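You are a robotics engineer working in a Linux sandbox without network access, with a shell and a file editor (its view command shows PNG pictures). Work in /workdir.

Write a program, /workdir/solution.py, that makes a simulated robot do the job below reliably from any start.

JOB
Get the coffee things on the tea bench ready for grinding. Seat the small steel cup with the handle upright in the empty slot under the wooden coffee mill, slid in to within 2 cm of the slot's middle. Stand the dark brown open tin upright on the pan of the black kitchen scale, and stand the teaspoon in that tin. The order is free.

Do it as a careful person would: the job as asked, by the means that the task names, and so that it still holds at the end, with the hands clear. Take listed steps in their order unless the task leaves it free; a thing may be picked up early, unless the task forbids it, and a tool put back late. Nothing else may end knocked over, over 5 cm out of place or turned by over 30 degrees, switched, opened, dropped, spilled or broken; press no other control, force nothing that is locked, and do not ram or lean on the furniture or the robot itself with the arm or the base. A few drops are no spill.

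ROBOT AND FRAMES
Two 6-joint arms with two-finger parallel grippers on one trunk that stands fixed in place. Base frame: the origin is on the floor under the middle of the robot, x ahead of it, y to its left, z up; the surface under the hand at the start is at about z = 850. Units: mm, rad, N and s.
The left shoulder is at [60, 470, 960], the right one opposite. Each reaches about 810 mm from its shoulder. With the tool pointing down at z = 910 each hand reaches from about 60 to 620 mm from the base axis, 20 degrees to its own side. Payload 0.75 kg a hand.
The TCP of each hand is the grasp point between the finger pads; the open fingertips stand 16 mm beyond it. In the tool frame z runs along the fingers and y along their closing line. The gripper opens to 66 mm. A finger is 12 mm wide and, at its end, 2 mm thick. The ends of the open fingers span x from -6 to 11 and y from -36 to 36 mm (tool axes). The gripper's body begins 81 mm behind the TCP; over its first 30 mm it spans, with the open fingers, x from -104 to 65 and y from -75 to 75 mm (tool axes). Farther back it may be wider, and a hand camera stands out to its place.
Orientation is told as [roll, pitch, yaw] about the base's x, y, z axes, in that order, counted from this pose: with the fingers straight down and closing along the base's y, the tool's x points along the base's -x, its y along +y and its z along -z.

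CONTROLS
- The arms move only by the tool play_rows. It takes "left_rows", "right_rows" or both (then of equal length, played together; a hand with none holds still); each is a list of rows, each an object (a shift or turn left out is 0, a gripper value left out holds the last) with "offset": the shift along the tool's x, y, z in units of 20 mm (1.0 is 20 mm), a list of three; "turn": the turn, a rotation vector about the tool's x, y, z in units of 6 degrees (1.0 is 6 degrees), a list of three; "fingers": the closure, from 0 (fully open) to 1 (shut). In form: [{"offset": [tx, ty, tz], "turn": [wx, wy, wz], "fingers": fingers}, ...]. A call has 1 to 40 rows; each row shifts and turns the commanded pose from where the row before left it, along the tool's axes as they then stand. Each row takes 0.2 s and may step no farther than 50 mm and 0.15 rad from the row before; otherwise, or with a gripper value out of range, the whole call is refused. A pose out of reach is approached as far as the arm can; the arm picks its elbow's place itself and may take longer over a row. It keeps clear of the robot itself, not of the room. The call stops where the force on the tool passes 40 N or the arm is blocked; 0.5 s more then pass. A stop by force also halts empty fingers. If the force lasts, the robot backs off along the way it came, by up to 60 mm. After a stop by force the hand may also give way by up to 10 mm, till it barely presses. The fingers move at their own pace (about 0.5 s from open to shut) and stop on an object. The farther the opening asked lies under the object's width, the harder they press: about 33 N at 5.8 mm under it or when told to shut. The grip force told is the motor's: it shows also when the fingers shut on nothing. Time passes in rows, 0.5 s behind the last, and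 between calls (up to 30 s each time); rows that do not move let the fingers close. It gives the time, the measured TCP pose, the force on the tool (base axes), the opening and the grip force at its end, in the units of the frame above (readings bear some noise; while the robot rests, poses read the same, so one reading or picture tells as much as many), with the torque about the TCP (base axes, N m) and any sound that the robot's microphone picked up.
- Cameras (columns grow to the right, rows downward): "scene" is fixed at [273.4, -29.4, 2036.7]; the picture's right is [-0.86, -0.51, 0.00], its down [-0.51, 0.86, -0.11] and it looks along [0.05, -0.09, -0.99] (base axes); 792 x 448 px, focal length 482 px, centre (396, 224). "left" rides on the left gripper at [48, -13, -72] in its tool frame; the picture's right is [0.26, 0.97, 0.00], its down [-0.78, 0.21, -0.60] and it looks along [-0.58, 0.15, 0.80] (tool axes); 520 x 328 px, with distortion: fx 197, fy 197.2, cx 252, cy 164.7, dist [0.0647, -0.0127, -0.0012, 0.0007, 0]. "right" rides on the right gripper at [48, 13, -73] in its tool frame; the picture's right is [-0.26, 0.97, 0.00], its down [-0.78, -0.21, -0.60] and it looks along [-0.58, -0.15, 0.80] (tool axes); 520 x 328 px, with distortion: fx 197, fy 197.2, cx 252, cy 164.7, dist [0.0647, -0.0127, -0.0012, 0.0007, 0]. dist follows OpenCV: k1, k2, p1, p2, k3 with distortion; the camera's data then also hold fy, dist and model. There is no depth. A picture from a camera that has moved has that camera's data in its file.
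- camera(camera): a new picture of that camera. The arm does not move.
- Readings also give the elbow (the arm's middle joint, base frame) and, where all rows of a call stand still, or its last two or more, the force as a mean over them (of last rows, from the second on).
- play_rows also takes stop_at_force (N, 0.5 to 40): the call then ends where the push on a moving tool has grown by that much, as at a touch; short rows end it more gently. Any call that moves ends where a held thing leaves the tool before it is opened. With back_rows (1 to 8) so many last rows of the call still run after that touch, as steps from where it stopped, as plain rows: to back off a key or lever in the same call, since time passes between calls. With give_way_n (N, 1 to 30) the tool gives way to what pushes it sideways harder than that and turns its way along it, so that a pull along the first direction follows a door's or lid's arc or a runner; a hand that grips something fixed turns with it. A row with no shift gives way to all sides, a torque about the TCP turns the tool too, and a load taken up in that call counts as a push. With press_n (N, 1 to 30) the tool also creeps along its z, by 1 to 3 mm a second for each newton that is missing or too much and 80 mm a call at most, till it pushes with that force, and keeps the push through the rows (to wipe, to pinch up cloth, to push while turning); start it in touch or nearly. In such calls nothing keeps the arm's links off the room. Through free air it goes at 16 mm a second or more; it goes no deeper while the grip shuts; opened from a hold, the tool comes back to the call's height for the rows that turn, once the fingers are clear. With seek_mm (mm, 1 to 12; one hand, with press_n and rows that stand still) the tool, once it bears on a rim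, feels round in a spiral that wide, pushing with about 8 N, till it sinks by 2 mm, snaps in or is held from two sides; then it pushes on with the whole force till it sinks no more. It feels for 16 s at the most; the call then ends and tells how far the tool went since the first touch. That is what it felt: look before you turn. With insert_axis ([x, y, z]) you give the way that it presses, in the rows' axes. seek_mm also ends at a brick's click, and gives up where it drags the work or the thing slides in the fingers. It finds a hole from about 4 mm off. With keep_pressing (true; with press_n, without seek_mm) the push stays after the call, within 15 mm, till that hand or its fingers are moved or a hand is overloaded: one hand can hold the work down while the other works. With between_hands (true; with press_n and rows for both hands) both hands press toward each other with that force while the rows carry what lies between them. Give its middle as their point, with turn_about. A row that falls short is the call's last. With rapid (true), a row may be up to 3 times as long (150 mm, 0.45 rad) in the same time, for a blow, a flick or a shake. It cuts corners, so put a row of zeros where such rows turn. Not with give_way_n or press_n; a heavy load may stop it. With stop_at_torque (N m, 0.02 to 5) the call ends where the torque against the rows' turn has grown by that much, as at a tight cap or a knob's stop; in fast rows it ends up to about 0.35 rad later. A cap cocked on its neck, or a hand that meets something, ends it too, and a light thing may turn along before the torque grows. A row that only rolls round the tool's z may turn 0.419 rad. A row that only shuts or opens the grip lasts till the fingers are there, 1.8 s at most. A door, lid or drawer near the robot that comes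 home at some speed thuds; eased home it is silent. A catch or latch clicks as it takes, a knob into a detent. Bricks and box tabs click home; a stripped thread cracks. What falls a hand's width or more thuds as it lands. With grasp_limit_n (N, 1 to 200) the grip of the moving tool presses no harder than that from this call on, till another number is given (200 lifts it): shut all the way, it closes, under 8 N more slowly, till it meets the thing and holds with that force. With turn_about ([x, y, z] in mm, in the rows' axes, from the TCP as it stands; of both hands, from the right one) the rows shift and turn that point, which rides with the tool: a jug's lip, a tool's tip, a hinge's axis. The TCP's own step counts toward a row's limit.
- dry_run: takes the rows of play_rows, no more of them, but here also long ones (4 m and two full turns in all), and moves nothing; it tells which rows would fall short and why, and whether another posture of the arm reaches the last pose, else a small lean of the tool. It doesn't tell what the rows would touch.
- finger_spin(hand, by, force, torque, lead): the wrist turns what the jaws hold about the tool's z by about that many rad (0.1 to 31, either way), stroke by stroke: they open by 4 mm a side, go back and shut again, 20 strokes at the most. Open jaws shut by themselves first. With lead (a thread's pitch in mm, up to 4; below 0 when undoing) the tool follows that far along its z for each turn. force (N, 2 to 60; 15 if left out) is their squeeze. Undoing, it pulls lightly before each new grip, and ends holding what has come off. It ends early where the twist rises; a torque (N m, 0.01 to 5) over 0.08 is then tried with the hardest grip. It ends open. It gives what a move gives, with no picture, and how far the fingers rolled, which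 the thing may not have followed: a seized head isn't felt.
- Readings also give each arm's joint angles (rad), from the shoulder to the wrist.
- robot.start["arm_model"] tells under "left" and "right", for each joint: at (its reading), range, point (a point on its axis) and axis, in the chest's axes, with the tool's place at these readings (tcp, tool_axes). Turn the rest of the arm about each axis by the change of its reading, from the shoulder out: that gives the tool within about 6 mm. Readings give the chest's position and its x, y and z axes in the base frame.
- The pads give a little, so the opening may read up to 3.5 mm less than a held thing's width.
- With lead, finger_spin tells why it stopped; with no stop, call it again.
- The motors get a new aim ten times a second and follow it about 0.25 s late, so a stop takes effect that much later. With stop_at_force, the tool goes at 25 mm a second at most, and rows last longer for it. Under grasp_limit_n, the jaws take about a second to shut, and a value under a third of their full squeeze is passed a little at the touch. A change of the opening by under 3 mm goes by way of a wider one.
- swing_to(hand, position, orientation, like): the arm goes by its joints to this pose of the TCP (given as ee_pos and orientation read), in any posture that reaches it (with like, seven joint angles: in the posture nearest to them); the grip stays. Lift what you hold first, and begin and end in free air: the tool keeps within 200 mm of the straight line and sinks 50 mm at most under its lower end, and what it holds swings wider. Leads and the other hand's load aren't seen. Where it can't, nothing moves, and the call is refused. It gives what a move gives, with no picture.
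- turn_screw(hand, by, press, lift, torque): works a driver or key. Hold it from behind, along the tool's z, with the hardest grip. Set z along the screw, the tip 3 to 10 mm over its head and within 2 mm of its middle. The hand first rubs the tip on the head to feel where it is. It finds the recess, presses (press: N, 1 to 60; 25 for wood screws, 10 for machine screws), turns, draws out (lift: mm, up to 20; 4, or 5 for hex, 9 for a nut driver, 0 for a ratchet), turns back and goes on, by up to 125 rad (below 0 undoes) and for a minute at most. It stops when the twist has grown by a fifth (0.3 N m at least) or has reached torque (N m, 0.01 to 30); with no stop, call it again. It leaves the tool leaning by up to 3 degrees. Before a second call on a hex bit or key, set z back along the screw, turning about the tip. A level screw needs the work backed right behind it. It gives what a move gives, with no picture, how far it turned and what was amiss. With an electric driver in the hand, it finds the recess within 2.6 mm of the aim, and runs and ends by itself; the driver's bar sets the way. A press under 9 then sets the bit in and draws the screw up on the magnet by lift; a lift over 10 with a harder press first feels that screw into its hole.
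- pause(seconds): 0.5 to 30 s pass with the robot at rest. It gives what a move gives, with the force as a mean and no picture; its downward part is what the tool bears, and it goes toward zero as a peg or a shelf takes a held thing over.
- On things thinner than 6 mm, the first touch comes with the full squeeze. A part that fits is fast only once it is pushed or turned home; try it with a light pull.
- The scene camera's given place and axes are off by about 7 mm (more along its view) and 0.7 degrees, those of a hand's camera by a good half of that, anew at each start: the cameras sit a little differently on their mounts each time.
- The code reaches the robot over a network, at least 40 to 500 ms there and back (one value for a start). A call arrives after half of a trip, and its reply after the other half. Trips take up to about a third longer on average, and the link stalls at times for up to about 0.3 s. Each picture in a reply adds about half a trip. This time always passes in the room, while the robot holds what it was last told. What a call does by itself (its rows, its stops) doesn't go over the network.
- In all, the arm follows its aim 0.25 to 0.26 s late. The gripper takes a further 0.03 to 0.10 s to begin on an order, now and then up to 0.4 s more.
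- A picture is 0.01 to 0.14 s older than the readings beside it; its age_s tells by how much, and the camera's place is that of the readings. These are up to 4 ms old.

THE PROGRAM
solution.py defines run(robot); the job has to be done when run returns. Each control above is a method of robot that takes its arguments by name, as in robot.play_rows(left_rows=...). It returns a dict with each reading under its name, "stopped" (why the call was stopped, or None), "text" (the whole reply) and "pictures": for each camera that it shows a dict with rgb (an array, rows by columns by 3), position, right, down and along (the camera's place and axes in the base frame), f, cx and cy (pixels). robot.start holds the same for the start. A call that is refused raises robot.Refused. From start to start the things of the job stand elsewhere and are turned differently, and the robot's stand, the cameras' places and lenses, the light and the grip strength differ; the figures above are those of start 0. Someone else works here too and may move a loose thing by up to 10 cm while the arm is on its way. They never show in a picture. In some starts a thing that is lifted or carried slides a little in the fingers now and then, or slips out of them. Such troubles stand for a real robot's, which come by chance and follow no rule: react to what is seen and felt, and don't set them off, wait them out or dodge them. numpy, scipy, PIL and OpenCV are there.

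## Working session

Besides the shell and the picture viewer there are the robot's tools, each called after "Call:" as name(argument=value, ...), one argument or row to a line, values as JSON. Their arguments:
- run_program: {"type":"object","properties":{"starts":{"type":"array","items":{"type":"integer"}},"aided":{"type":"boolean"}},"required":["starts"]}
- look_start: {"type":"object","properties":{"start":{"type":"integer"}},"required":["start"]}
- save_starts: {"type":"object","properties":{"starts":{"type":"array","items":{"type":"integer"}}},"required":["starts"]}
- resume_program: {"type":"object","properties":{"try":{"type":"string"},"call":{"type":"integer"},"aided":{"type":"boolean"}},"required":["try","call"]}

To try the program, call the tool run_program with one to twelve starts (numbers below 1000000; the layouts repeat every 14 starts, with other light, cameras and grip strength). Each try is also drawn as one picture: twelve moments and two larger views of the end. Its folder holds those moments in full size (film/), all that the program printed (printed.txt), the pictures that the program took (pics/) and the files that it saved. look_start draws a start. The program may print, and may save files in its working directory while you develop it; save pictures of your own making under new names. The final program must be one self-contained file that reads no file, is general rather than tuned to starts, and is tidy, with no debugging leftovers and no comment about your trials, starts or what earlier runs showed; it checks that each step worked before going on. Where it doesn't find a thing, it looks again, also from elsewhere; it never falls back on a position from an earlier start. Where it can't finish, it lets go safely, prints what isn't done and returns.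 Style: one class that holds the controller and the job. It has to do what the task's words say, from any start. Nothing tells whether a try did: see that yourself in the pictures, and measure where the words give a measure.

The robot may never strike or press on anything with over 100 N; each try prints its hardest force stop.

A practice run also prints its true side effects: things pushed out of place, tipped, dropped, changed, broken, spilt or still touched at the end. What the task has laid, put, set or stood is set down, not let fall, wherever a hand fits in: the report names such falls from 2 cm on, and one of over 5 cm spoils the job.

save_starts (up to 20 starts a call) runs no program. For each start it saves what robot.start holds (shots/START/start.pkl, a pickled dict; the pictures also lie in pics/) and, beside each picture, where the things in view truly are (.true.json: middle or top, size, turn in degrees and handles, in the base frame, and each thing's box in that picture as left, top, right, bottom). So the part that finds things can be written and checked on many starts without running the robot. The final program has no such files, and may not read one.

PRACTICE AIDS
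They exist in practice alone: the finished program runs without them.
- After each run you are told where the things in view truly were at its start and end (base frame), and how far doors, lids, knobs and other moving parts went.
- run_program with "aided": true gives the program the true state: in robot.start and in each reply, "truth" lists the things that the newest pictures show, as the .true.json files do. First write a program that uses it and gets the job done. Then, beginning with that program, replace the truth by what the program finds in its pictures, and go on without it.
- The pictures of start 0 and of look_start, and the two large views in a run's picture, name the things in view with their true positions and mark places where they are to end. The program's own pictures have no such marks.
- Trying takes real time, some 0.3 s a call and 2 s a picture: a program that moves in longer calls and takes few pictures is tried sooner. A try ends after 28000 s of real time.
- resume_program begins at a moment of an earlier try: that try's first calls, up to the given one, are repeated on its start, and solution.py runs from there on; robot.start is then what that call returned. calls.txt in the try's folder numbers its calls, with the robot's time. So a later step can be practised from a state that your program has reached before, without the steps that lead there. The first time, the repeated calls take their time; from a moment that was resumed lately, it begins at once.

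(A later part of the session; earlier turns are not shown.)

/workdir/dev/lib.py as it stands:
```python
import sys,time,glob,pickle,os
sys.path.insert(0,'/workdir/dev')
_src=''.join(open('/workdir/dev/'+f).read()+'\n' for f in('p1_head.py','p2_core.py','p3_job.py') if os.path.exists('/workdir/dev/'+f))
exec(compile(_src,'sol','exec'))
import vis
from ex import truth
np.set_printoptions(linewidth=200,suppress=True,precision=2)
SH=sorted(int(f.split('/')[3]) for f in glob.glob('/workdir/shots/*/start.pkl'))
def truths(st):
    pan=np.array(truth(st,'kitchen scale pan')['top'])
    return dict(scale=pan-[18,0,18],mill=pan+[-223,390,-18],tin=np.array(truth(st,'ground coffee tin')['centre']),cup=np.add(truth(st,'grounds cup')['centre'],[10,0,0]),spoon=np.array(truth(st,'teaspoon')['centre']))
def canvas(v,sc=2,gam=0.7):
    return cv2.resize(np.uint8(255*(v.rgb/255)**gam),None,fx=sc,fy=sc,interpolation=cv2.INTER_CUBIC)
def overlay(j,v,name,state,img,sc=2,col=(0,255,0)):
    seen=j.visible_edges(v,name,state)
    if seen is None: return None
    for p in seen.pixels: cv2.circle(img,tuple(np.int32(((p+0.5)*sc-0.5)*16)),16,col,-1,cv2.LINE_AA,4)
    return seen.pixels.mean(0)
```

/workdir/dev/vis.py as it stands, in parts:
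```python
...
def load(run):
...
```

```bash
cd /workdir/dev; sed -n 40,215p p2_core.py
```

```text
    def forward(self, joints, jacobian=False):
        links, lines = np.eye(4), []
        for pivot, axis, angle in zip(self.pivots, self.axes, joints - self.rest_joints):
            lines.append((carried(links, pivot), links[:3, :3] @ axis))
            turn = rotation(axis * angle)
            links = links @ frame(pivot - turn @ pivot, turn)
        tool = links @ self.rest_tool
        if not jacobian:
            return tool
        pivots, axes = np.array(lines).transpose(1, 0, 2)
        return tool, np.vstack([np.cross(axes, tool[:3, 3] - pivots).T, axes.T])

    def inverse(self, pose, joints):
        """Joint angles for the pose, starting from the given ones, and the miss in mm."""
        weights = np.array([1, 1, 1, 200, 200, 200])
        for _ in range(60):
            tool, jacobian = self.forward(joints, jacobian=True)
            miss, jacobian = weights * difference(tool, pose), weights[:, None] * jacobian
            if np.linalg.norm(miss) < 0.02:
                break
            step = np.linalg.solve(jacobian.T @ jacobian + 30 * np.eye(6), jacobian.T @ miss)
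            joints = np.clip(joints + step * min(1, 0.4 / abs(step).max()), *self.limits.T)
        return joints, np.linalg.norm(miss)

    def posture(self, *poses, bend=0.4):
        """Joint readings, elbow up, for the first pose, if the arm can go on from there through the others."""
        offsets = self.state[SLOTS['joints']]
        waist = heading_of(poses[0][:3, 3] - 200 * poses[0][:3, 2] - self.shoulder)
        for roll in (0.0, 2.0, -2.0):
            joints, readings = np.array([waist, 0.2, 1.5, 0.0, 1.2, roll]), []
            for pose in poses:
                joints, miss = self.inverse(pose, joints)
                margin = np.minimum(joints - offsets - self.limits[:, 0], self.limits[:, 1] - joints + offsets)
                if miss > 1 or margin.min() < 0.06 or joints[2] < bend:
                    break
                readings.append(joints - offsets)
            else:
                return readings[0]
        return None

    def in_reach(self, poses, bend=0.4):
        """The first of the poses that the arm can take with its elbow bent that much, or else the last."""
        return next((pose for pose in poses if self.posture(pose, bend=bend) is not None), poses[-1])

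    def tool(self):
        """Where the tool truly is."""
        return self.forward(self.joints + self.state[SLOTS['joints']])

    def play(self, rows, hand='right'):
        try:
            reply = self.robot.play_rows(**{f'{hand}_rows': rows})
        except self.robot.Refused as refusal:
            raise RuntimeError(f'a move was refused ({refusal})') from None
        self.read(reply)
        if self.held and self.opening < GRIPPED[self.held][0]:
            self.leave()
            raise RuntimeError('it slipped out of the fingers')
        if reply['stopped']:
            raise RuntimeError(f"a move was stopped ({reply['stopped']})")

    def stow_left_hand(self):
        """Take the idle hand to its own side, out of the right arm's way."""
        axes = np.array(self.robot.start['arm_model']['left']['tool_axes'])
        for _ in range(3):
            if self.left_hand[1] > LEFT_REST[1] - 80:
                return
            for shift, count in (((LEFT_REST - self.left_hand) * UP, 5), ((LEFT_REST - self.left_hand) * (1 - UP), 30)):
                self.play([{'offset': (axes @ shift / count / 20).tolist()}] * count, 'left')
        raise RuntimeError('the left hand is in the way')

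    def follow(self, path, speed):
        """Play a path of read poses, given as a function of 0..1, easing in and out."""
        probes = [path(t) for t in np.linspace(0, 1, 13)]
        steps = np.array([difference(a, b) for a, b in zip(probes, probes[1:])])
        seconds = 12 * max(np.linalg.norm(steps[:, :3], axis=1).max() / speed,
                           np.linalg.norm(steps[:, 3:], axis=1).max() / min(0.65, speed / 160))
        times = np.linspace(0, 1, int(np.ceil(1.25 * seconds / 0.2 + 1e-6)) + 1)
        poses = [path(t) for t in (times + (1 - np.cos(np.pi * times)) / 2 * 0.7) / 1.7]
        rows = []
        for a, b in zip(poses, poses[1:]):
            step = np.linalg.inv(a) @ b
            rows.append({'offset': (step[:3, 3] / 20).tolist(),
                         'turn': (rotation_vector(step[:3, :3]) / (6 * DEG)).tolist()})
        for first in range(0, len(rows), 40):
            self.play(rows[first:first + 40])

    def go(self, pose, speed=100, within=4.0, tries=4):
        """Move the tool straight to a true pose, and again while friction leaves it short."""
        offsets = self.state[SLOTS['joints']]
        joints, miss = self.inverse(pose, self.joints + offsets)
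        if miss > 15:
            raise RuntimeError('a pose is out of reach')
        self.trail.append(pose)
        goal = self.forward(joints - offsets)
        for _ in range(tries):
            start = self.forward(self.joints)
            gap = difference(start, goal)
            if np.linalg.norm(gap[:3]) < within and np.linalg.norm(gap[3:]) < within * 0.7 * DEG:
                return
            self.follow(lambda t: nudged(start, gap[:3] * t, gap[3:] * t), speed)
        if np.linalg.norm(difference(self.forward(self.joints), goal)[:3]) > 25:
            raise RuntimeError('the arm fell short')

    def arc(self, pose):
        """The path of read poses on which the joints turn evenly to a true pose, kept from sagging."""
        start, goal = self.joints, self.posture(pose)
        if goal is None:
            raise RuntimeError('a pose is out of reach')
        heights = [self.forward(joints)[2, 3] for joints in (start, goal)]

        def path(t):
            tool = self.forward(start + (goal - start) * t)
            return nudged(tool, UP * max(0, np.interp(t, (0, 1), heights) - tool[2, 3]))

        return path

    def swing(self, pose, speed=140, within=10):
        """Move to a true pose by the joints, for large turns in free air."""
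        self.follow(self.arc(pose), speed)
        self.go(pose, within=within, tries=2)

    def set_fingers(self, *openings):
        self.play([{'fingers': max(0.0, 1 - opening / FULL_OPENING)} for opening in openings])

    def touch_down(self, expected, beyond=12):
        """Lower the tool in short steps till something bears it, about at the expected height, and ease off.

        Friction first holds the joints back as a touch would. Once the tool sinks freely,
        a small rise of the force or a small lag tells the touch.
        """
        spot, lag, free_force = self.tool(), 0.0, None
        for _ in range(28):
            start, before = self.forward(self.joints), self.tool()
            step = np.clip(0.5 * (before[2, 3] - expected - 2), 1.5, 5)
            drift = difference(before, spot)[:2]
            shift = np.r_[0.5 * drift * (np.linalg.norm(drift) > 2), -step]
            self.follow(lambda t: nudged(start, shift * t), 25)
            above = self.tool()[2, 3] - expected
            lag += step - (before[2, 3] - expected - above)
            if before[2, 3] - expected - above > 0.7 * step:
                lag, free_force = 0.0, self.force[2]
            touched = free_force is not None and above < 6 and (lag > 4 or self.force[2] > free_force + 3.5)
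            if touched or above < -beyond or lag > 16 or self.force[2] > 24:
                break
        start = self.forward(self.joints)
        self.follow(lambda t: nudged(start, UP * np.clip(lag, 2.5, 4) * t), 25)

    # ---- the filter

    def loosen(self, name, deviations):
        """Widen the spread of six numbers of the state. A held thing turns about the fingertips."""
        root = np.diag(np.array(deviations, float))
        if name == self.held:
            root[:3, 3:] = np.cross(root[3:, 3:], self.relative(name)[:3, 3] - PINCH).T
        self.spread[SLOTS[name], SLOTS[name]] += root @ root.T

    def suppose(self, name, pose, deviations):
        """Start anew on a thing's pose: in the base frame, or in the tool's while it is held."""
        self.things[name] = pose
        self.state[SLOTS[name]] = self.spread[SLOTS[name]] = self.spread[:, SLOTS[name]] = 0
        self.loosen(name, deviations)

    def suppose_standing(self, name, pose, off, turned=4 * DEG):
        self.suppose(name, pose, [off, off, 0.4, 0.003, 0.003, turned])

    def relative(self, name, state=None):
        change = (self.state if state is None else state)[SLOTS[name]]
        return nudged(self.things[name], change[:3], change[3:])

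    def pose(self, name):
        return self.tool() @ self.relative(name) if name == self.held else self.relative(name)

    def place(self, name):
        return self.pose(name)[:3, 3]
```

View /workdir/runs/045_start504/film.png

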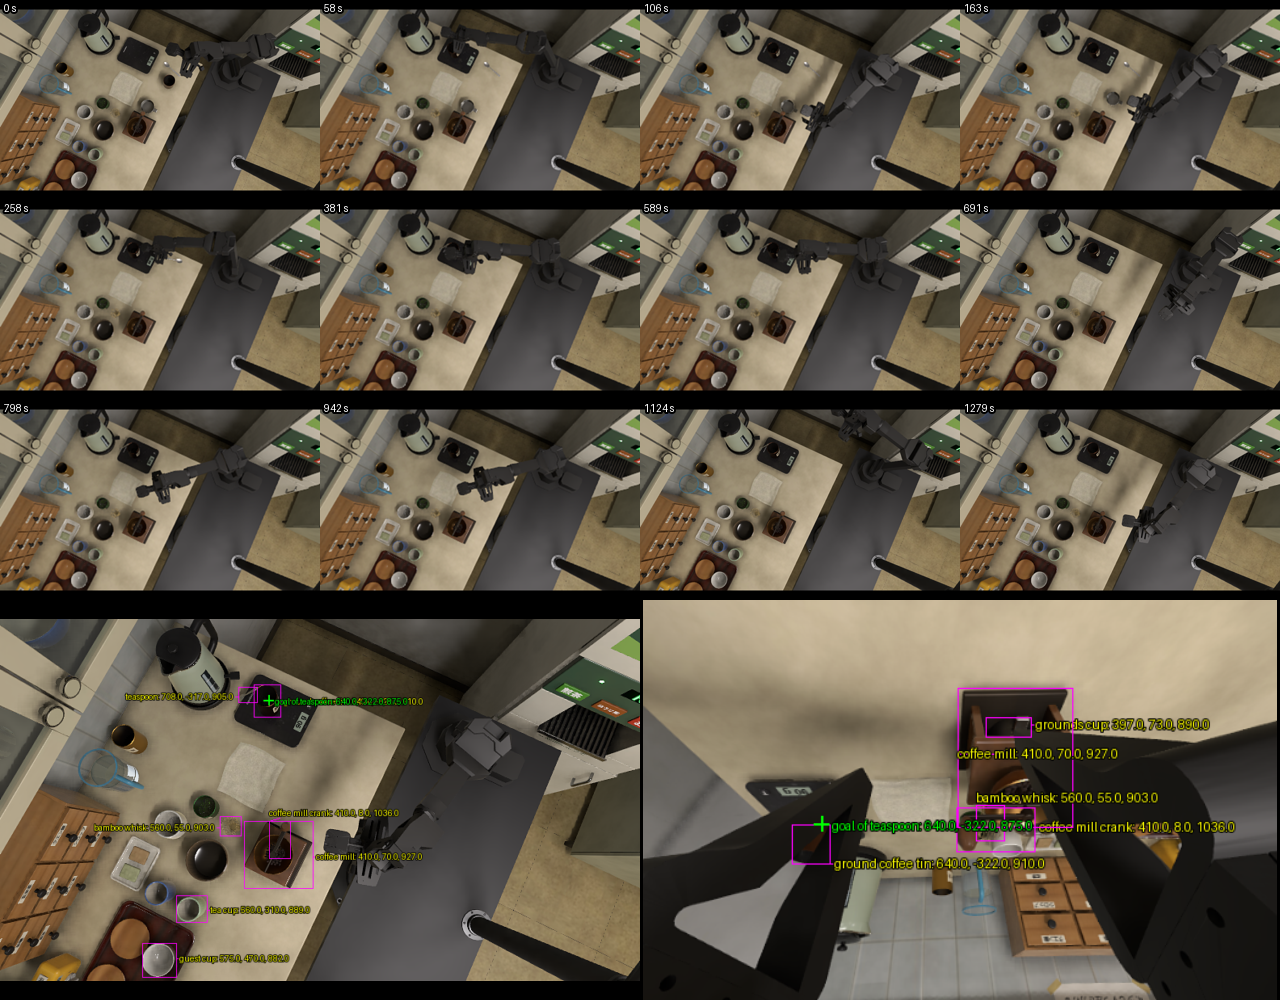

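```bash
cd /workdir; sed -n 140,220p runs/045_start504/calls.txt | awk '{printf "%s %s %s | ", $1,$2,$4}'; cat dev/m.py; cat dev/wrap.py; cat dev/build.sh
```

```text
140 231.0 camera | 141 233.2 play_rows | 142 233.5 camera | 143 235.5 play_rows | 144 236.4 play_rows | 145 236.6 camera | 146 238.4 play_rows | 147 239.3 play_rows | 148 239.5 camera | 149 240.8 play_rows | 150 241.9 play_rows | 151 242.8 play_rows | 152 243.7 play_rows | 153 244.6 play_rows | 154 245.6 play_rows | 155 247.1 play_rows | 156 248.2 play_rows | 157 249.3 play_rows | 158 251.0 play_rows | 159 252.1 play_rows | 160 252.3 camera | 161 258.4 play_rows | 162 261.4 play_rows | 163 262.5 play_rows | 164 262.7 camera | 165 265.2 play_rows | 166 266.1 play_rows | 167 268.7 play_rows | 168 270.8 play_rows | 169 271.7 play_rows | 170 272.6 play_rows | 171 273.5 play_rows | 172 275.2 play_rows | 173 276.1 play_rows | 174 277.0 play_rows | 175 277.9 play_rows | 176 279.0 play_rows | 177 280.1 play_rows | 178 281.2 play_rows | 179 282.3 play_rows | 180 283.4 play_rows | 181 284.5 play_rows | 182 286.2 play_rows | 183 287.3 play_rows | 184 289.8 play_rows | 185 290.9 play_rows | 186 292.9 play_rows | 187 294.3 play_rows | 188 296.3 play_rows | 189 297.5 play_rows | 190 298.8 play_rows | 191 299.0 camera | 192 300.9 play_rows | 193 304.2 play_rows | 194 304.4 camera | 195 315.9 play_rows | 196 316.2 camera | 197 326.7 play_rows | 198 328.0 play_rows | 199 328.2 camera | 200 337.1 play_rows | 201 338.0 play_rows | 202 340.6 play_rows | 203 341.9 play_rows | 204 342.1 camera | 205 350.9 play_rows | 206 351.8 play_rows | 207 353.3 play_rows | 208 354.2 play_rows | 209 355.5 play_rows | 210 356.4 play_rows | 211 356.6 camera | 212 365.9 play_rows | 213 366.7 play_rows | 214 368.9 play_rows | 215 369.8 play_rows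 | 216 371.1 play_rows | 217 372.0 play_rows | 218 372.2 camera | 219 380.9 play_rows | 220 381.8 play_rows | import sys,glob,cv2,numpy as np
sys.path.insert(0,'/workdir/dev');import vis
# m.py run cols scale v1 v2-v5 ...
d=glob.glob('/workdir/runs/'+sys.argv[1])[0];ids=[]
for a in sys.argv[4:]:
    a=[int(x) for x in a.split('-')];ids+=range(a[0],a[-1]+1)
ims=[]
for i in ids:
    im=cv2.imread(d+'/v%03d.jpg'%i)
    if im is None: continue
    im=im[...,::-1]
    if im.shape[1]>600: im=im[448-328:448+328,792-520:792+520];im=cv2.resize(im,None,fx=.5,fy=.5,interpolation=cv2.INTER_AREA)
    ims.append(cv2.resize(im,None,fx=float(sys.argv[3]),fy=float(sys.argv[3]),interpolation=cv2.INTER_AREA if float(sys.argv[3])<1 else cv2.INTER_CUBIC))
vis.grid(ims,int(sys.argv[2]),'/tmp/a.png')
# logging wrapper for practice runs
from lib import *
import lib,copy,traceback
def fmt(a,d=0): return '['+' '.join('%.*f'%(d,x) for x in np.ravel(a))+']'
NOSCENE=();TWIST=0
class Spy:
    def __init__(s,r,job): s.r=r;s.job=job;s.start=r.start;s.Refused=r.Refused;s.n=0;s.truth=r.start.get('truth');s.last=r.start;s.calls=[]
    def __getattr__(s,k):
        def call(**kw):
            o=getattr(s.r,k)(**kw);s.n+=1
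            if o.get('truth'): s.truth=o['truth']
            if k=='camera': s.pic=o['pictures'][kw['camera']]
            if 'time' in o: s.last=o
            if k=='play_rows' and 'right_rows' in kw: s.calls.append(dict(n=s.n,rows=kw['right_rows'],q=np.array(o['right_joint angles'])[[0,1,3,4,5,6]],F=np.r_[o['right_wrist_force'],o['right_wrist_torque']],stopped=o['stopped'],held=s.job.held,t=o['time']))
            return o
        return call
class Dev(CoffeeJob):
    def __init__(s,robot):
        s.f=open('dev.txt','w');s.nv=0;s.recs=[];s.img=None;s.trace=[];s.fits=[]
        super().__init__(Spy(robot,s))
    def log(s,*a): print(s.robot.n,*a,file=s.f,flush=True)
    def flush(s):
        if s.img is not None: cv2.imwrite('v%03d.jpg'%s.nv,s.img[...,::-1],[1,92])
    def take(s,camera,reply=None):
        s.flush();s.nv+=1;s.img=None;s.line=0
        v=super().take(camera,reply);v.pic=reply['pictures'][camera] if reply else s.robot.pic;v.camera=camera;v.nv=s.nv
        s.sc=1 if v.on_hand else 2;s.img=canvas(v,s.sc);cv2.putText(s.img,'v%d'%s.nv,(3,14),0,0.5,(255,255,0))
        s.recs.append(dict(nv=s.nv,camera=camera,pic=v.pic,joints=v.joints,opening=v.opening,truth=s.robot.truth,fits=[],n=s.robot.n))
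        s.log('PIC v%d'%s.nv,camera);return v
    def observe(s,v,name,least,*slacks):
        pre=dict(name=name,least=least,slacks=slacks,things=dict(s.things),state=s.state.copy(),spread=s.spread.copy(),held=s.held)
        s.fits=[];ok=super().observe(v,name,least,*slacks);q,state=max(s.fits,key=lambda f:f[0])
        if ok: state=s.state.copy();q=[f[0] for f in s.fits if np.array_equal(f[1],state)][0]
        if name!='fingers':
            s.recs[-1]['fits'].append(dict(pre,q=q,post=state.copy(),ok=ok))
            overlay(s,v,name,state,s.img,s.sc,(0,255,0) if ok else (255,0,0));s.line+=1
            cv2.putText(s.img,'%s %.2f'%(name,q),(3,14+14*s.line),0,0.45,(255,255,0))
            P=s.pose(name);a=s.in_camera(v,name,pre['state']);b=s.in_camera(v,name,state)
            if q>0 or len(slacks)>1: s.log('  see',name,'held' if name==s.held else '','q %.2f'%q,'OK' if ok else 'no','slack',slacks[len(s.fits)-1],'moved %.1f'%np.linalg.norm(a[:3,3]-b[:3,3]),'at',fmt(P[:3,3]),'hd %.0f tilt %.1f'%(np.degrees(heading_of(P[:3,0])),np.degrees(tilt_of(P))),'dq',fmt(np.degrees(s.state[:6]),1),fmt([f[0] for f in s.fits],2))
        return ok
    def fit(s,v,name):
        r=super().fit(v,name);s.fits.append((r[0],r[1].copy()));return r
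    def find(s,v,name,c):
        if not v.on_hand and name in NOSCENE: return
        s.recs[-1].setdefault('finds',[]).append(dict(name=name,things=dict(s.things),state=s.state.copy(),spread=s.spread.copy(),held=s.held))
        s.fits=[];s.cands=c;super().find(v,name,c);ok=name in s.things
        if ok and TWIST and name=='cup' and not v.on_hand: s.things['cup']=s.things['cup']@standing(0,TWIST*DEG)
        if ok: overlay(s,v,name,s.state,s.img,s.sc)
        s.log('  find',name,ok,*((fmt(s.place(name)),'hd %.0f'%np.degrees(heading_of(s.pose(name)[:3,0]))) if ok else ()),'like',fmt([c[0] for c in s.cands],2),'q',fmt([f[0] for f in s.fits],2))
    def spoon_is_done(s):
        s.streak=None;r=super().spoon_is_done()
        if s.streak is not None: s.log('streak',bool(r),fmt(s.streak,2))
        return r
    def play(s,rows,*a):
        try: super().play(rows,*a)
        finally:
            o=s.robot.last;s.trace.append((s.tool()[2,3],s.force[2]))
            if o.get('stopped'): s.log('STOP',o['stopped'],fmt(s.force))
    def go(s,pose,*a,**k):
        n=s.robot.n
        try: super().go(pose,*a,**k)
        finally:
            d=difference(pose,s.tool())
            if s.robot.n>n: s.log('go',fmt(pose[:3,3]),'calls',s.robot.n-n,'err',fmt(d[:3],1),fmt(np.degrees(d[3:]),1),'F',fmt(s.force),'w %.1f'%s.opening,'t %.0f'%s.robot.last['time'],'q45',fmt(s.joints[3:5],2))
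    def touch_down(s,*a,**k):
        s.trace=[];super().touch_down(*a,**k);s.log('touch_down',' '.join('%.1f/%.0f'%(z-a[0],f) for z,f in s.trace))
    def set_fingers(s,*w):
        super().set_fingers(*w);s.log('fingers',w[-1],'-> %.1f'%s.opening,'grip',s.robot.last['right_grip_force'])
def _mark(k):
    def m(s,*a,**kw):
        s.log('==',k,*[x for x in a if isinstance(x,(str,list))][:1]);return getattr(CoffeeJob,k)(s,*a,**kw)
    return m
for k in dir(CoffeeJob):
    if k.startswith(('fetch_','deliver_','recover','let_go','carry','inspect','put_back','see_to')): setattr(Dev,k,_mark(k))
def run(robot):
    j=Dev(robot)
    try: j.run()
    except Exception: traceback.print_exc(limit=-3,file=sys.stdout);traceback.print_exc(file=j.f)
    finally:
        j.flush();pickle.dump(dict(start={k:v for k,v in robot.start.items()},recs=j.recs,calls=j.robot.calls),open('recs.pkl','wb'))
#!/bin/bash
# build.sh final | dev
cd /workdir/dev
if [ "$1" = final ]; then
  python3 - <<'P'
open('/workdir/solution.py','w').write(open('p1_head.py').read()+'\n\n'+open('p2_core.py').read()+'\n'+open('p3_job.py').read())
P
else
  printf "import sys\nsys.path.insert(0,'/workdir/dev')\nimport wrap\nfrom wrap import run\n$2\n" > /workdir/solution.py
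fi
python3 -m py_compile /workdir/solution.py && wc /workdir/solution.py
```

```bash
cd /workdir; python3 - <<'E'
import cv2,numpy as np
d='runs/045_start504/'
ims=[cv2.imread(d+'pics/%03d_right.png'%i) for i in (173,176,189,194,223)]
import glob
f=sorted(glob.glob(d+'film/*'));print(f)
ims.append(np.zeros_like(ims[0]))
g=np.vstack([np.hstack(ims[i:i+2]) for i in (0,2,4)])
cv2.imwrite('/tmp/a.png',cv2.resize(g,None,fx=1.3,fy=1.3,interpolation=cv2.INTER_CUBIC))
E
cat runs/045_start504/pics/194_right.json; cat runs/045_start504/pics/223_right.json
```

```text
['runs/045_start504/film/00_0s.png', 'runs/045_start504/film/01_58s.png', 'runs/045_start504/film/02_106s.png', 'runs/045_start504/film/03_163s.png', 'runs/045_start504/film/04_258s.png', 'runs/045_start504/film/05_381s.png', 'runs/045_start504/film/06_589s.png', 'runs/045_start504/film/07_691s.png', 'runs/045_start504/film/08_798s.png', 'runs/045_start504/film/09_942s.png', 'runs/045_start504/film/10_1124s.png', 'runs/045_start504/film/11_1279s.png']
{"position": [421.2, -363.7, 1065.9], "right": [-0.0533, 0.9832, 0.1746], "down": [0.1713, -0.1633, 0.9715], "along": [0.9838, 0.0817, -0.1598], "f": 197.0, "cx": 252.0, "cy": 164.7, "fy": 197.2, "dist": [0.0647, -0.0127, -0.0012, 0.0007, 0], "model": "radial", "age_s": 0.029}{"position": [449.3, -353.6, 1129.5], "right": [0.0011, 0.9974, 0.0713], "down": [0.5382, -0.0607, 0.8406], "along": [0.8428, 0.0375, -0.5369], "f": 197.0, "cx": 252.0, "cy": 164.7, "fy": 197.2, "dist": [0.0647, -0.0127, -0.0012, 0.0007, 0], "model": "radial", "age_s": 0.036}
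```

View /tmp/a.png

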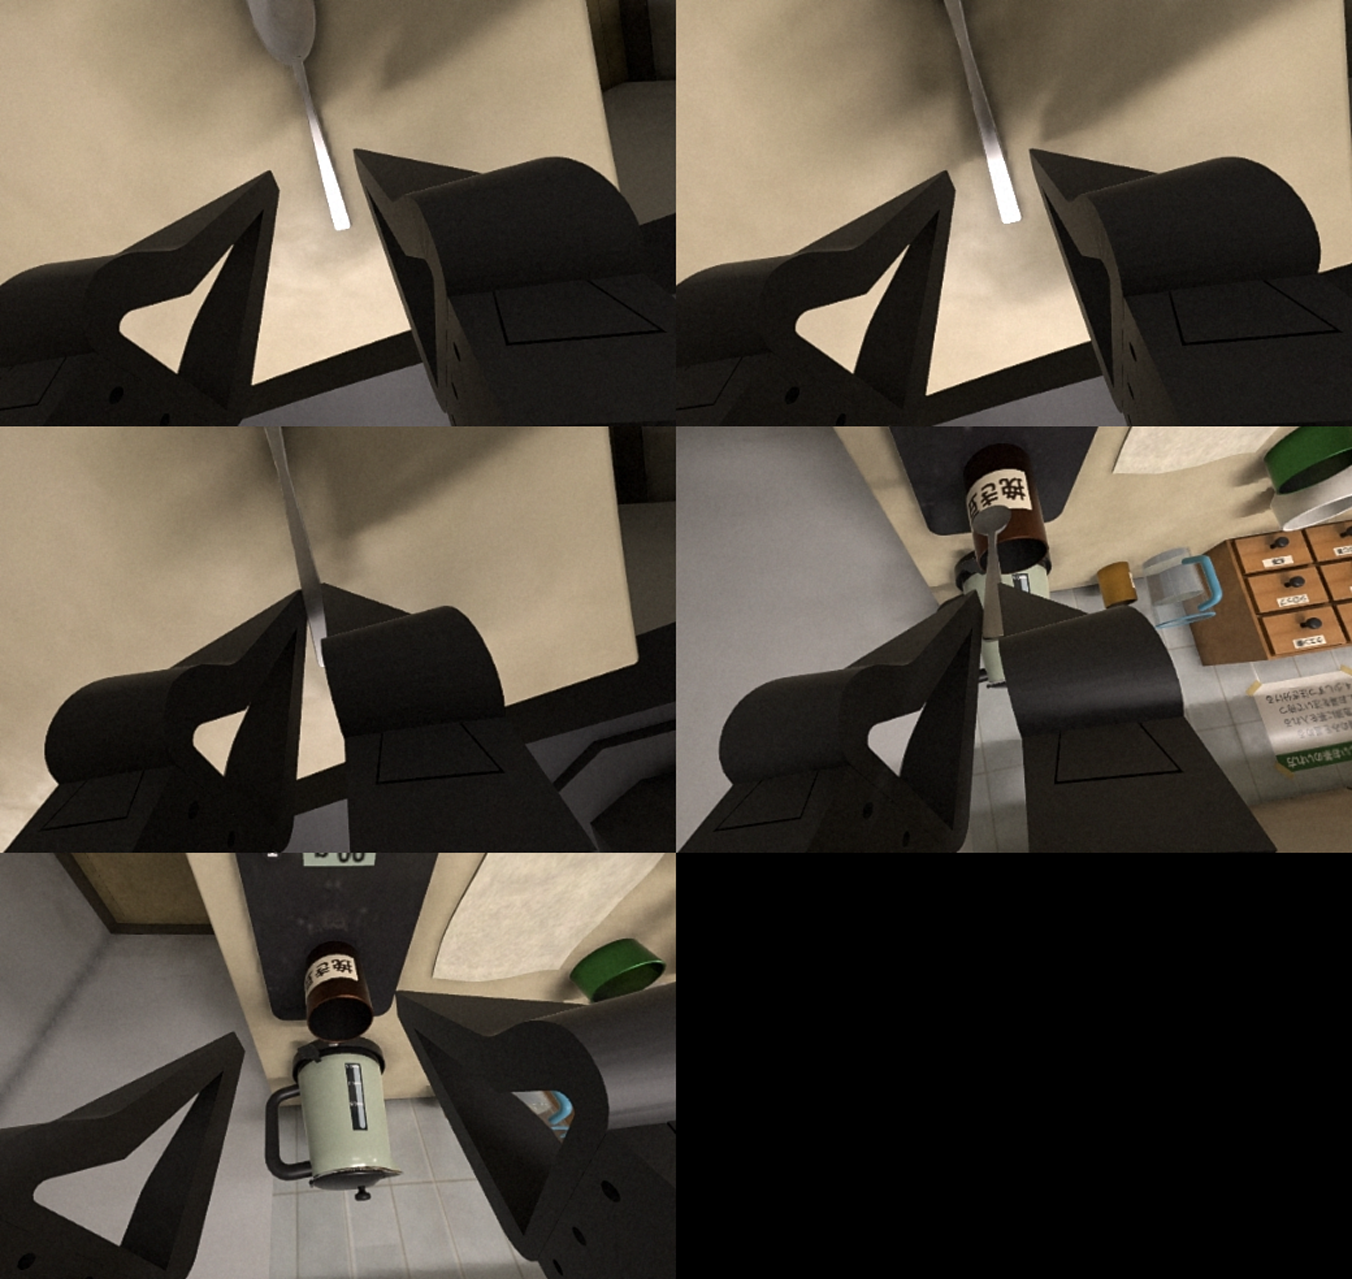

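```bash
cd /workdir; python3 - <<'E'
import cv2,numpy as np,glob,json
ims=[]
for d in sorted(glob.glob('runs/045_*'))+sorted(glob.glob('runs/0[34]*_start4[01]?')):
    for j in sorted(glob.glob(d+'/pics/*_right.json'))[1:]:
        m=json.load(open(j))
        if m['along'][2]>-0.45 and m['position'][2]>1010 and m['position'][1]<-150 and m['position'][0]>250:
            im=cv2.imread(j[:-4]+'png')[:200,150:350].copy()
            cv2.putText(im,d[-3:]+' '+j.split('/')[-1][:3],(2,195),0,0.5,(0,255,255));ims.append(im);print(d,j[-14:],m['position'],m['along'])
while len(ims)%7: ims.append(np.zeros_like(ims[0]))
g=np.vstack([np.hstack(ims[i:i+7]) for i in range(0,len(ims),7)])
cv2.imwrite('/tmp/a.png',g)
E
```

```text
runs/045_start500 015_right.json [302.1, -370.0, 1039.9] [0.87, 0.2719, -0.4114]
runs/045_start500 018_right.json [348.1, -349.1, 1015.6] [0.8723, 0.2742, -0.4048]
runs/045_start500 179_right.json [421.1, -361.4, 1096.6] [0.9159, 0.1086, -0.3864]
runs/045_start501 017_right.json [402.8, -281.6, 1042.6] [0.8501, 0.3666, -0.3781]
runs/045_start501 021_right.json [440.8, -256.7, 1012.1] [0.8415, 0.3687, -0.3951]
runs/045_start501 034_right.json [439.6, -347.3, 1011.5] [0.8862, 0.1471, -0.4395]
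runs/045_start501 205_right.json [467.4, -362.6, 1078.3] [0.9501, 0.0802, -0.3015]
runs/045_start502 015_right.json [335.9, -353.7, 1041.0] [0.8846, 0.2662, -0.3828]
runs/045_start502 018_right.json [380.7, -333.7, 1017.1] [0.8876, 0.2608, -0.3797]
runs/045_start502 027_right.json [406.0, -321.1, 1011.6] [0.8852, 0.2631, -0.3838]
runs/045_start502 031_right.json [439.9, -391.5, 1014.0] [0.9159, 0.0199, -0.4008]
runs/045_start502 181_right.json [458.5, -392.5, 1067.2] [0.9886, -0.0185, -0.1493]
runs/045_start503 015_right.json [364.8, -332.0, 1036.1] [0.8565, 0.3147, -0.4092]
runs/045_start503 018_right.json [410.2, -309.3, 1017.2] [0.8535, 0.3275, -0.4051]
runs/045_start503 031_right.json [450.3, -353.3, 1014.1] [0.8751, 0.179, -0.4495]
runs/045_start503 158_right.json [466.5, -354.5, 1068.8] [0.9623, 0.1033, -0.2518]
runs/045_start504 015_right.json [256.3, -352.3, 1036.8] [0.8155, 0.4052, -0.4132]
runs/045_start504 018_right.json [295.9, -321.4, 1015.4] [0.8187, 0.4032, -0.4089]
runs/045_start504 028_right.json [317.4, -304.2, 1011.6] [0.8293, 0.397, -0.3933]
runs/045_start504 194_right.json [421.2, -363.7, 1065.9] [0.9838, 0.0817, -0.1598]
runs/045_start505 161_right.json [468.9, -359.3, 1056.8] [0.9728, 0.1261, -0.1941]
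runs/045_start506 015_right.json [292.9, -423.4, 1034.1] [0.8936, 0.0886, -0.44]
runs/045_start506 018_right.json [342.5, -407.4, 1012.4] [0.8928, 0.1005, -0.4391]
runs/045_start506 163_right.json [414.6, -364.7, 1064.3] [0.9786, 0.0811, -0.189]
runs/045_start507 013_right.json [257.4, -382.0, 1041.4] [0.851, 0.3444, -0.3965]
runs/045_start507 017_right.json [296.4, -353.6, 1012.4] [0.8416, 0.352, -0.4096]
runs/045_start507 201_right.json [425.2, -359.8, 1072.3] [0.9628, 0.0995, -0.2512]
runs/045_start508 015_right.json [319.4, -322.4, 1038.2] [0.8168, 0.4002, -0.4155]
runs/045_start508 018_right.json [362.2, -300.4, 1014.0] [0.8234, 0.3913, -0.4111]
runs/045_start508 027_right.json [385.2, -286.1, 1011.7] [0.8216, 0.4003, -0.4059]
runs/045_start508 157_right.json [421.9, -371.0, 1065.0] [0.9826, 0.1209, -0.1412]
runs/045_start509 013_right.json [322.6, -436.2, 1041.7] [0.9195, 0.0138, -0.3927]
runs/045_start509 017_right.json [370.9, -423.0, 1011.6] [0.9155, 0.0399, -0.4002]
runs/045_start509 198_right.json [470.2, -359.3, 1070.4] [0.9908, 0.0769, -0.112]
runs/045_start510 015_right.json [353.9, -363.9, 1040.2] [0.8842, 0.2224, -0.4107]
runs/045_start510 018_right.json [401.6, -343.8, 1017.0] [0.879, 0.2213, -0.4223]
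runs/045_start510 169_right.json [467.4, -368.7, 1065.1] [0.9889, 0.0534, -0.1386]
runs/045_start511 015_right.json [348.6, -354.4, 1033.7] [0.8737, 0.2397, -0.4233]
runs/045_start511 018_right.json [392.7, -330.8, 1015.7] [0.8687, 0.2474, -0.4291]
runs/045_start511 188_right.json [469.9, -361.2, 1070.1] [0.9832, 0.0584, -0.1731]
runs/042_start400 015_right.json [325.9, -325.4, 1033.9] [0.8382, 0.339, -0.4273]
runs/042_start400 018_right.json [372.2, -306.6, 1013.4] [0.8441, 0.3362, -0.4177]
runs/042_start400 186_right.json [462.3, -369.0, 1060.0] [0.9876, 0.07, -0.1403]
runs/042_start401 013_right.json [360.9, -373.8, 1038.9] [0.8935, 0.2086, -0.3978]
runs/042_start401 017_right.json [406.5, -356.5, 1014.1] [0.8897, 0.2066, -0.4072]
runs/042_start401 164_right.json [460.6, -355.0, 1075.1] [0.9538, 0.0813, -0.2892]
runs/042_start402 015_right.json [300.9, -368.0, 1039.2] [0.8718, 0.2688, -0.4097]
runs/042_start402 018_right.json [347.2, -348.0, 1016.0] [0.8737, 0.2649, -0.4079]
runs/042_start402 168_right.json [412.2, -367.5, 1066.4] [0.9799, 0.0833, -0.181]
runs/042_start403 015_right.json [400.7, -281.5, 1037.3] [0.838, 0.3669, -0.4038]
runs/042_start403 019_right.json [443.2, -254.5, 1016.1] [0.8368, 0.3659, -0.4074]
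runs/042_start403 169_right.json [476.0, -358.6, 1087.7] [0.9476, 0.0804, -0.3092]
runs/042_start404 014_right.json [339.7, -351.1, 1045.8] [0.8908, 0.261, -0.372]
runs/042_start404 017_right.json [381.3, -332.3, 1016.8] [0.8881, 0.2594, -0.3794]
runs/042_start404 032_right.json [435.5, -387.5, 1013.2] [0.9104, 0.0179, -0.4132]
runs/042_start404 035_right.json [605.6, -393.9, 1010.3] [0.8968, -0.0566, -0.4388]
runs/042_start404 203_right.json [457.8, -395.1, 1063.3] [0.9926, -0.0256, -0.1187]
runs/042_start405 016_right.json [365.9, -330.7, 1036.4] [0.8527, 0.3259, -0.4083]
runs/042_start405 020_right.json [410.7, -310.0, 1015.9] [0.8597, 0.3131, -0.4034]
runs/042_start405 196_right.json [474.1, -355.2, 1081.9] [0.951, 0.0874, -0.2969]
runs/042_start405 269_right.json [469.1, -356.6, 1068.6] [0.9614, 0.0898, -0.2603]
runs/042_start406 014_right.json [258.3, -353.2, 1044.1] [0.8273, 0.3978, -0.3966]
runs/042_start406 017_right.json [298.6, -321.3, 1016.6] [0.817, 0.4074, -0.4079]
runs/042_start406 196_right.json [417.0, -362.1, 1063.9] [0.9875, 0.0862, -0.1325]
runs/042_start407 014_right.json [267.8, -363.2, 1038.8] [0.7977, 0.4078, -0.4443]
runs/042_start407 258_right.json [469.4, -362.8, 1068.6] [0.9823, 0.1305, -0.1345]
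runs/042_start408 015_right.json [294.5, -421.4, 1035.2] [0.8891, 0.0973, -0.4473]
runs/042_start408 018_right.json [345.6, -407.8, 1014.4] [0.8899, 0.101, -0.4447]
runs/042_start408 027_right.json [370.1, -399.4, 1010.1] [0.8903, 0.0943, -0.4455]
runs/042_start408 167_right.json [425.1, -362.1, 1062.8] [0.9782, 0.0709, -0.195]
runs/042_start409 014_right.json [258.3, -382.0, 1042.0] [0.8526, 0.3385, -0.3981]
runs/042_start409 017_right.json [295.9, -352.7, 1012.5] [0.8378, 0.3539, -0.4157]
runs/042_start409 032_right.json [395.0, -352.4, 1022.9] [0.8873, 0.1921, -0.4193]
runs/042_start409 034_right.json [561.1, -353.1, 1018.3] [0.9153, 0.0701, -0.3965]
runs/042_start409 163_right.json [417.4, -362.3, 1062.3] [0.9858, 0.1106, -0.126]
runs/042_start410 013_right.json [323.8, -320.8, 1042.6] [0.821, 0.4004, -0.4068]
runs/042_start410 017_right.json [363.4, -301.3, 1015.5] [0.82, 0.3966, -0.4128]
runs/042_start410 025_right.json [384.7, -285.8, 1011.5] [0.8146, 0.3986, -0.4213]
runs/042_start410 160_right.json [426.2, -371.4, 1059.6] [0.983, 0.1218, -0.1373]
runs/042_start411 014_right.json [321.1, -438.1, 1034.7] [0.9159, 0.0367, -0.3997]
runs/042_start411 018_right.json [371.8, -424.3, 1012.9] [0.9146, 0.0435, -0.4019]
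runs/042_start411 031_right.json [447.4, -355.9, 1023.0] [0.8946, 0.1474, -0.4219]
runs/042_start411 034_right.json [606.1, -359.2, 1017.0] [0.8976, 0.0566, -0.4371]
runs/042_start411 167_right.json [463.8, -363.9, 1067.7] [0.9892, 0.0748, -0.1256]
runs/043_start400 015_right.json [326.2, -325.5, 1033.9] [0.838, 0.3403, -0.4265]
runs/043_start400 018_right.json [370.6, -305.9, 1014.2] [0.8455, 0.3347, -0.4161]
runs/043_start400 048_right.json [351.3, -344.1, 1034.9] [0.86, 0.2902, -0.4197]
runs/043_start400 052_right.json [397.1, -324.3, 1013.7] [0.8642, 0.2801, -0.4179]
runs/043_start400 211_right.json [461.4, -371.1, 1060.1] [0.9827, 0.0646, -0.174]
runs/043_start405 015_right.json [370.2, -329.7, 1044.6] [0.8629, 0.3183, -0.3925]
runs/043_start405 019_right.json [411.7, -308.8, 1015.4] [0.8594, 0.3182, -0.4002]
runs/043_start405 027_right.json [435.1, -292.8, 1011.4] [0.8541, 0.3188, -0.411]
runs/043_start405 031_right.json [450.3, -351.6, 1014.4] [0.8908, 0.1845, -0.4151]
runs/043_start405 035_right.json [614.6, -360.8, 1012.3] [0.9057, 0.0774, -0.4168]
runs/043_start405 166_right.json [468.1, -357.9, 1061.3] [0.9798, 0.1074, -0.1687]
runs/044_start405 014_right.json [369.8, -329.2, 1044.2] [0.8629, 0.3185, -0.3924]
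runs/044_start405 018_right.json [410.5, -308.5, 1016.1] [0.8554, 0.3276, -0.4013]
runs/044_start405 167_right.json [467.7, -357.3, 1072.2] [0.9481, 0.0939, -0.3038]
```

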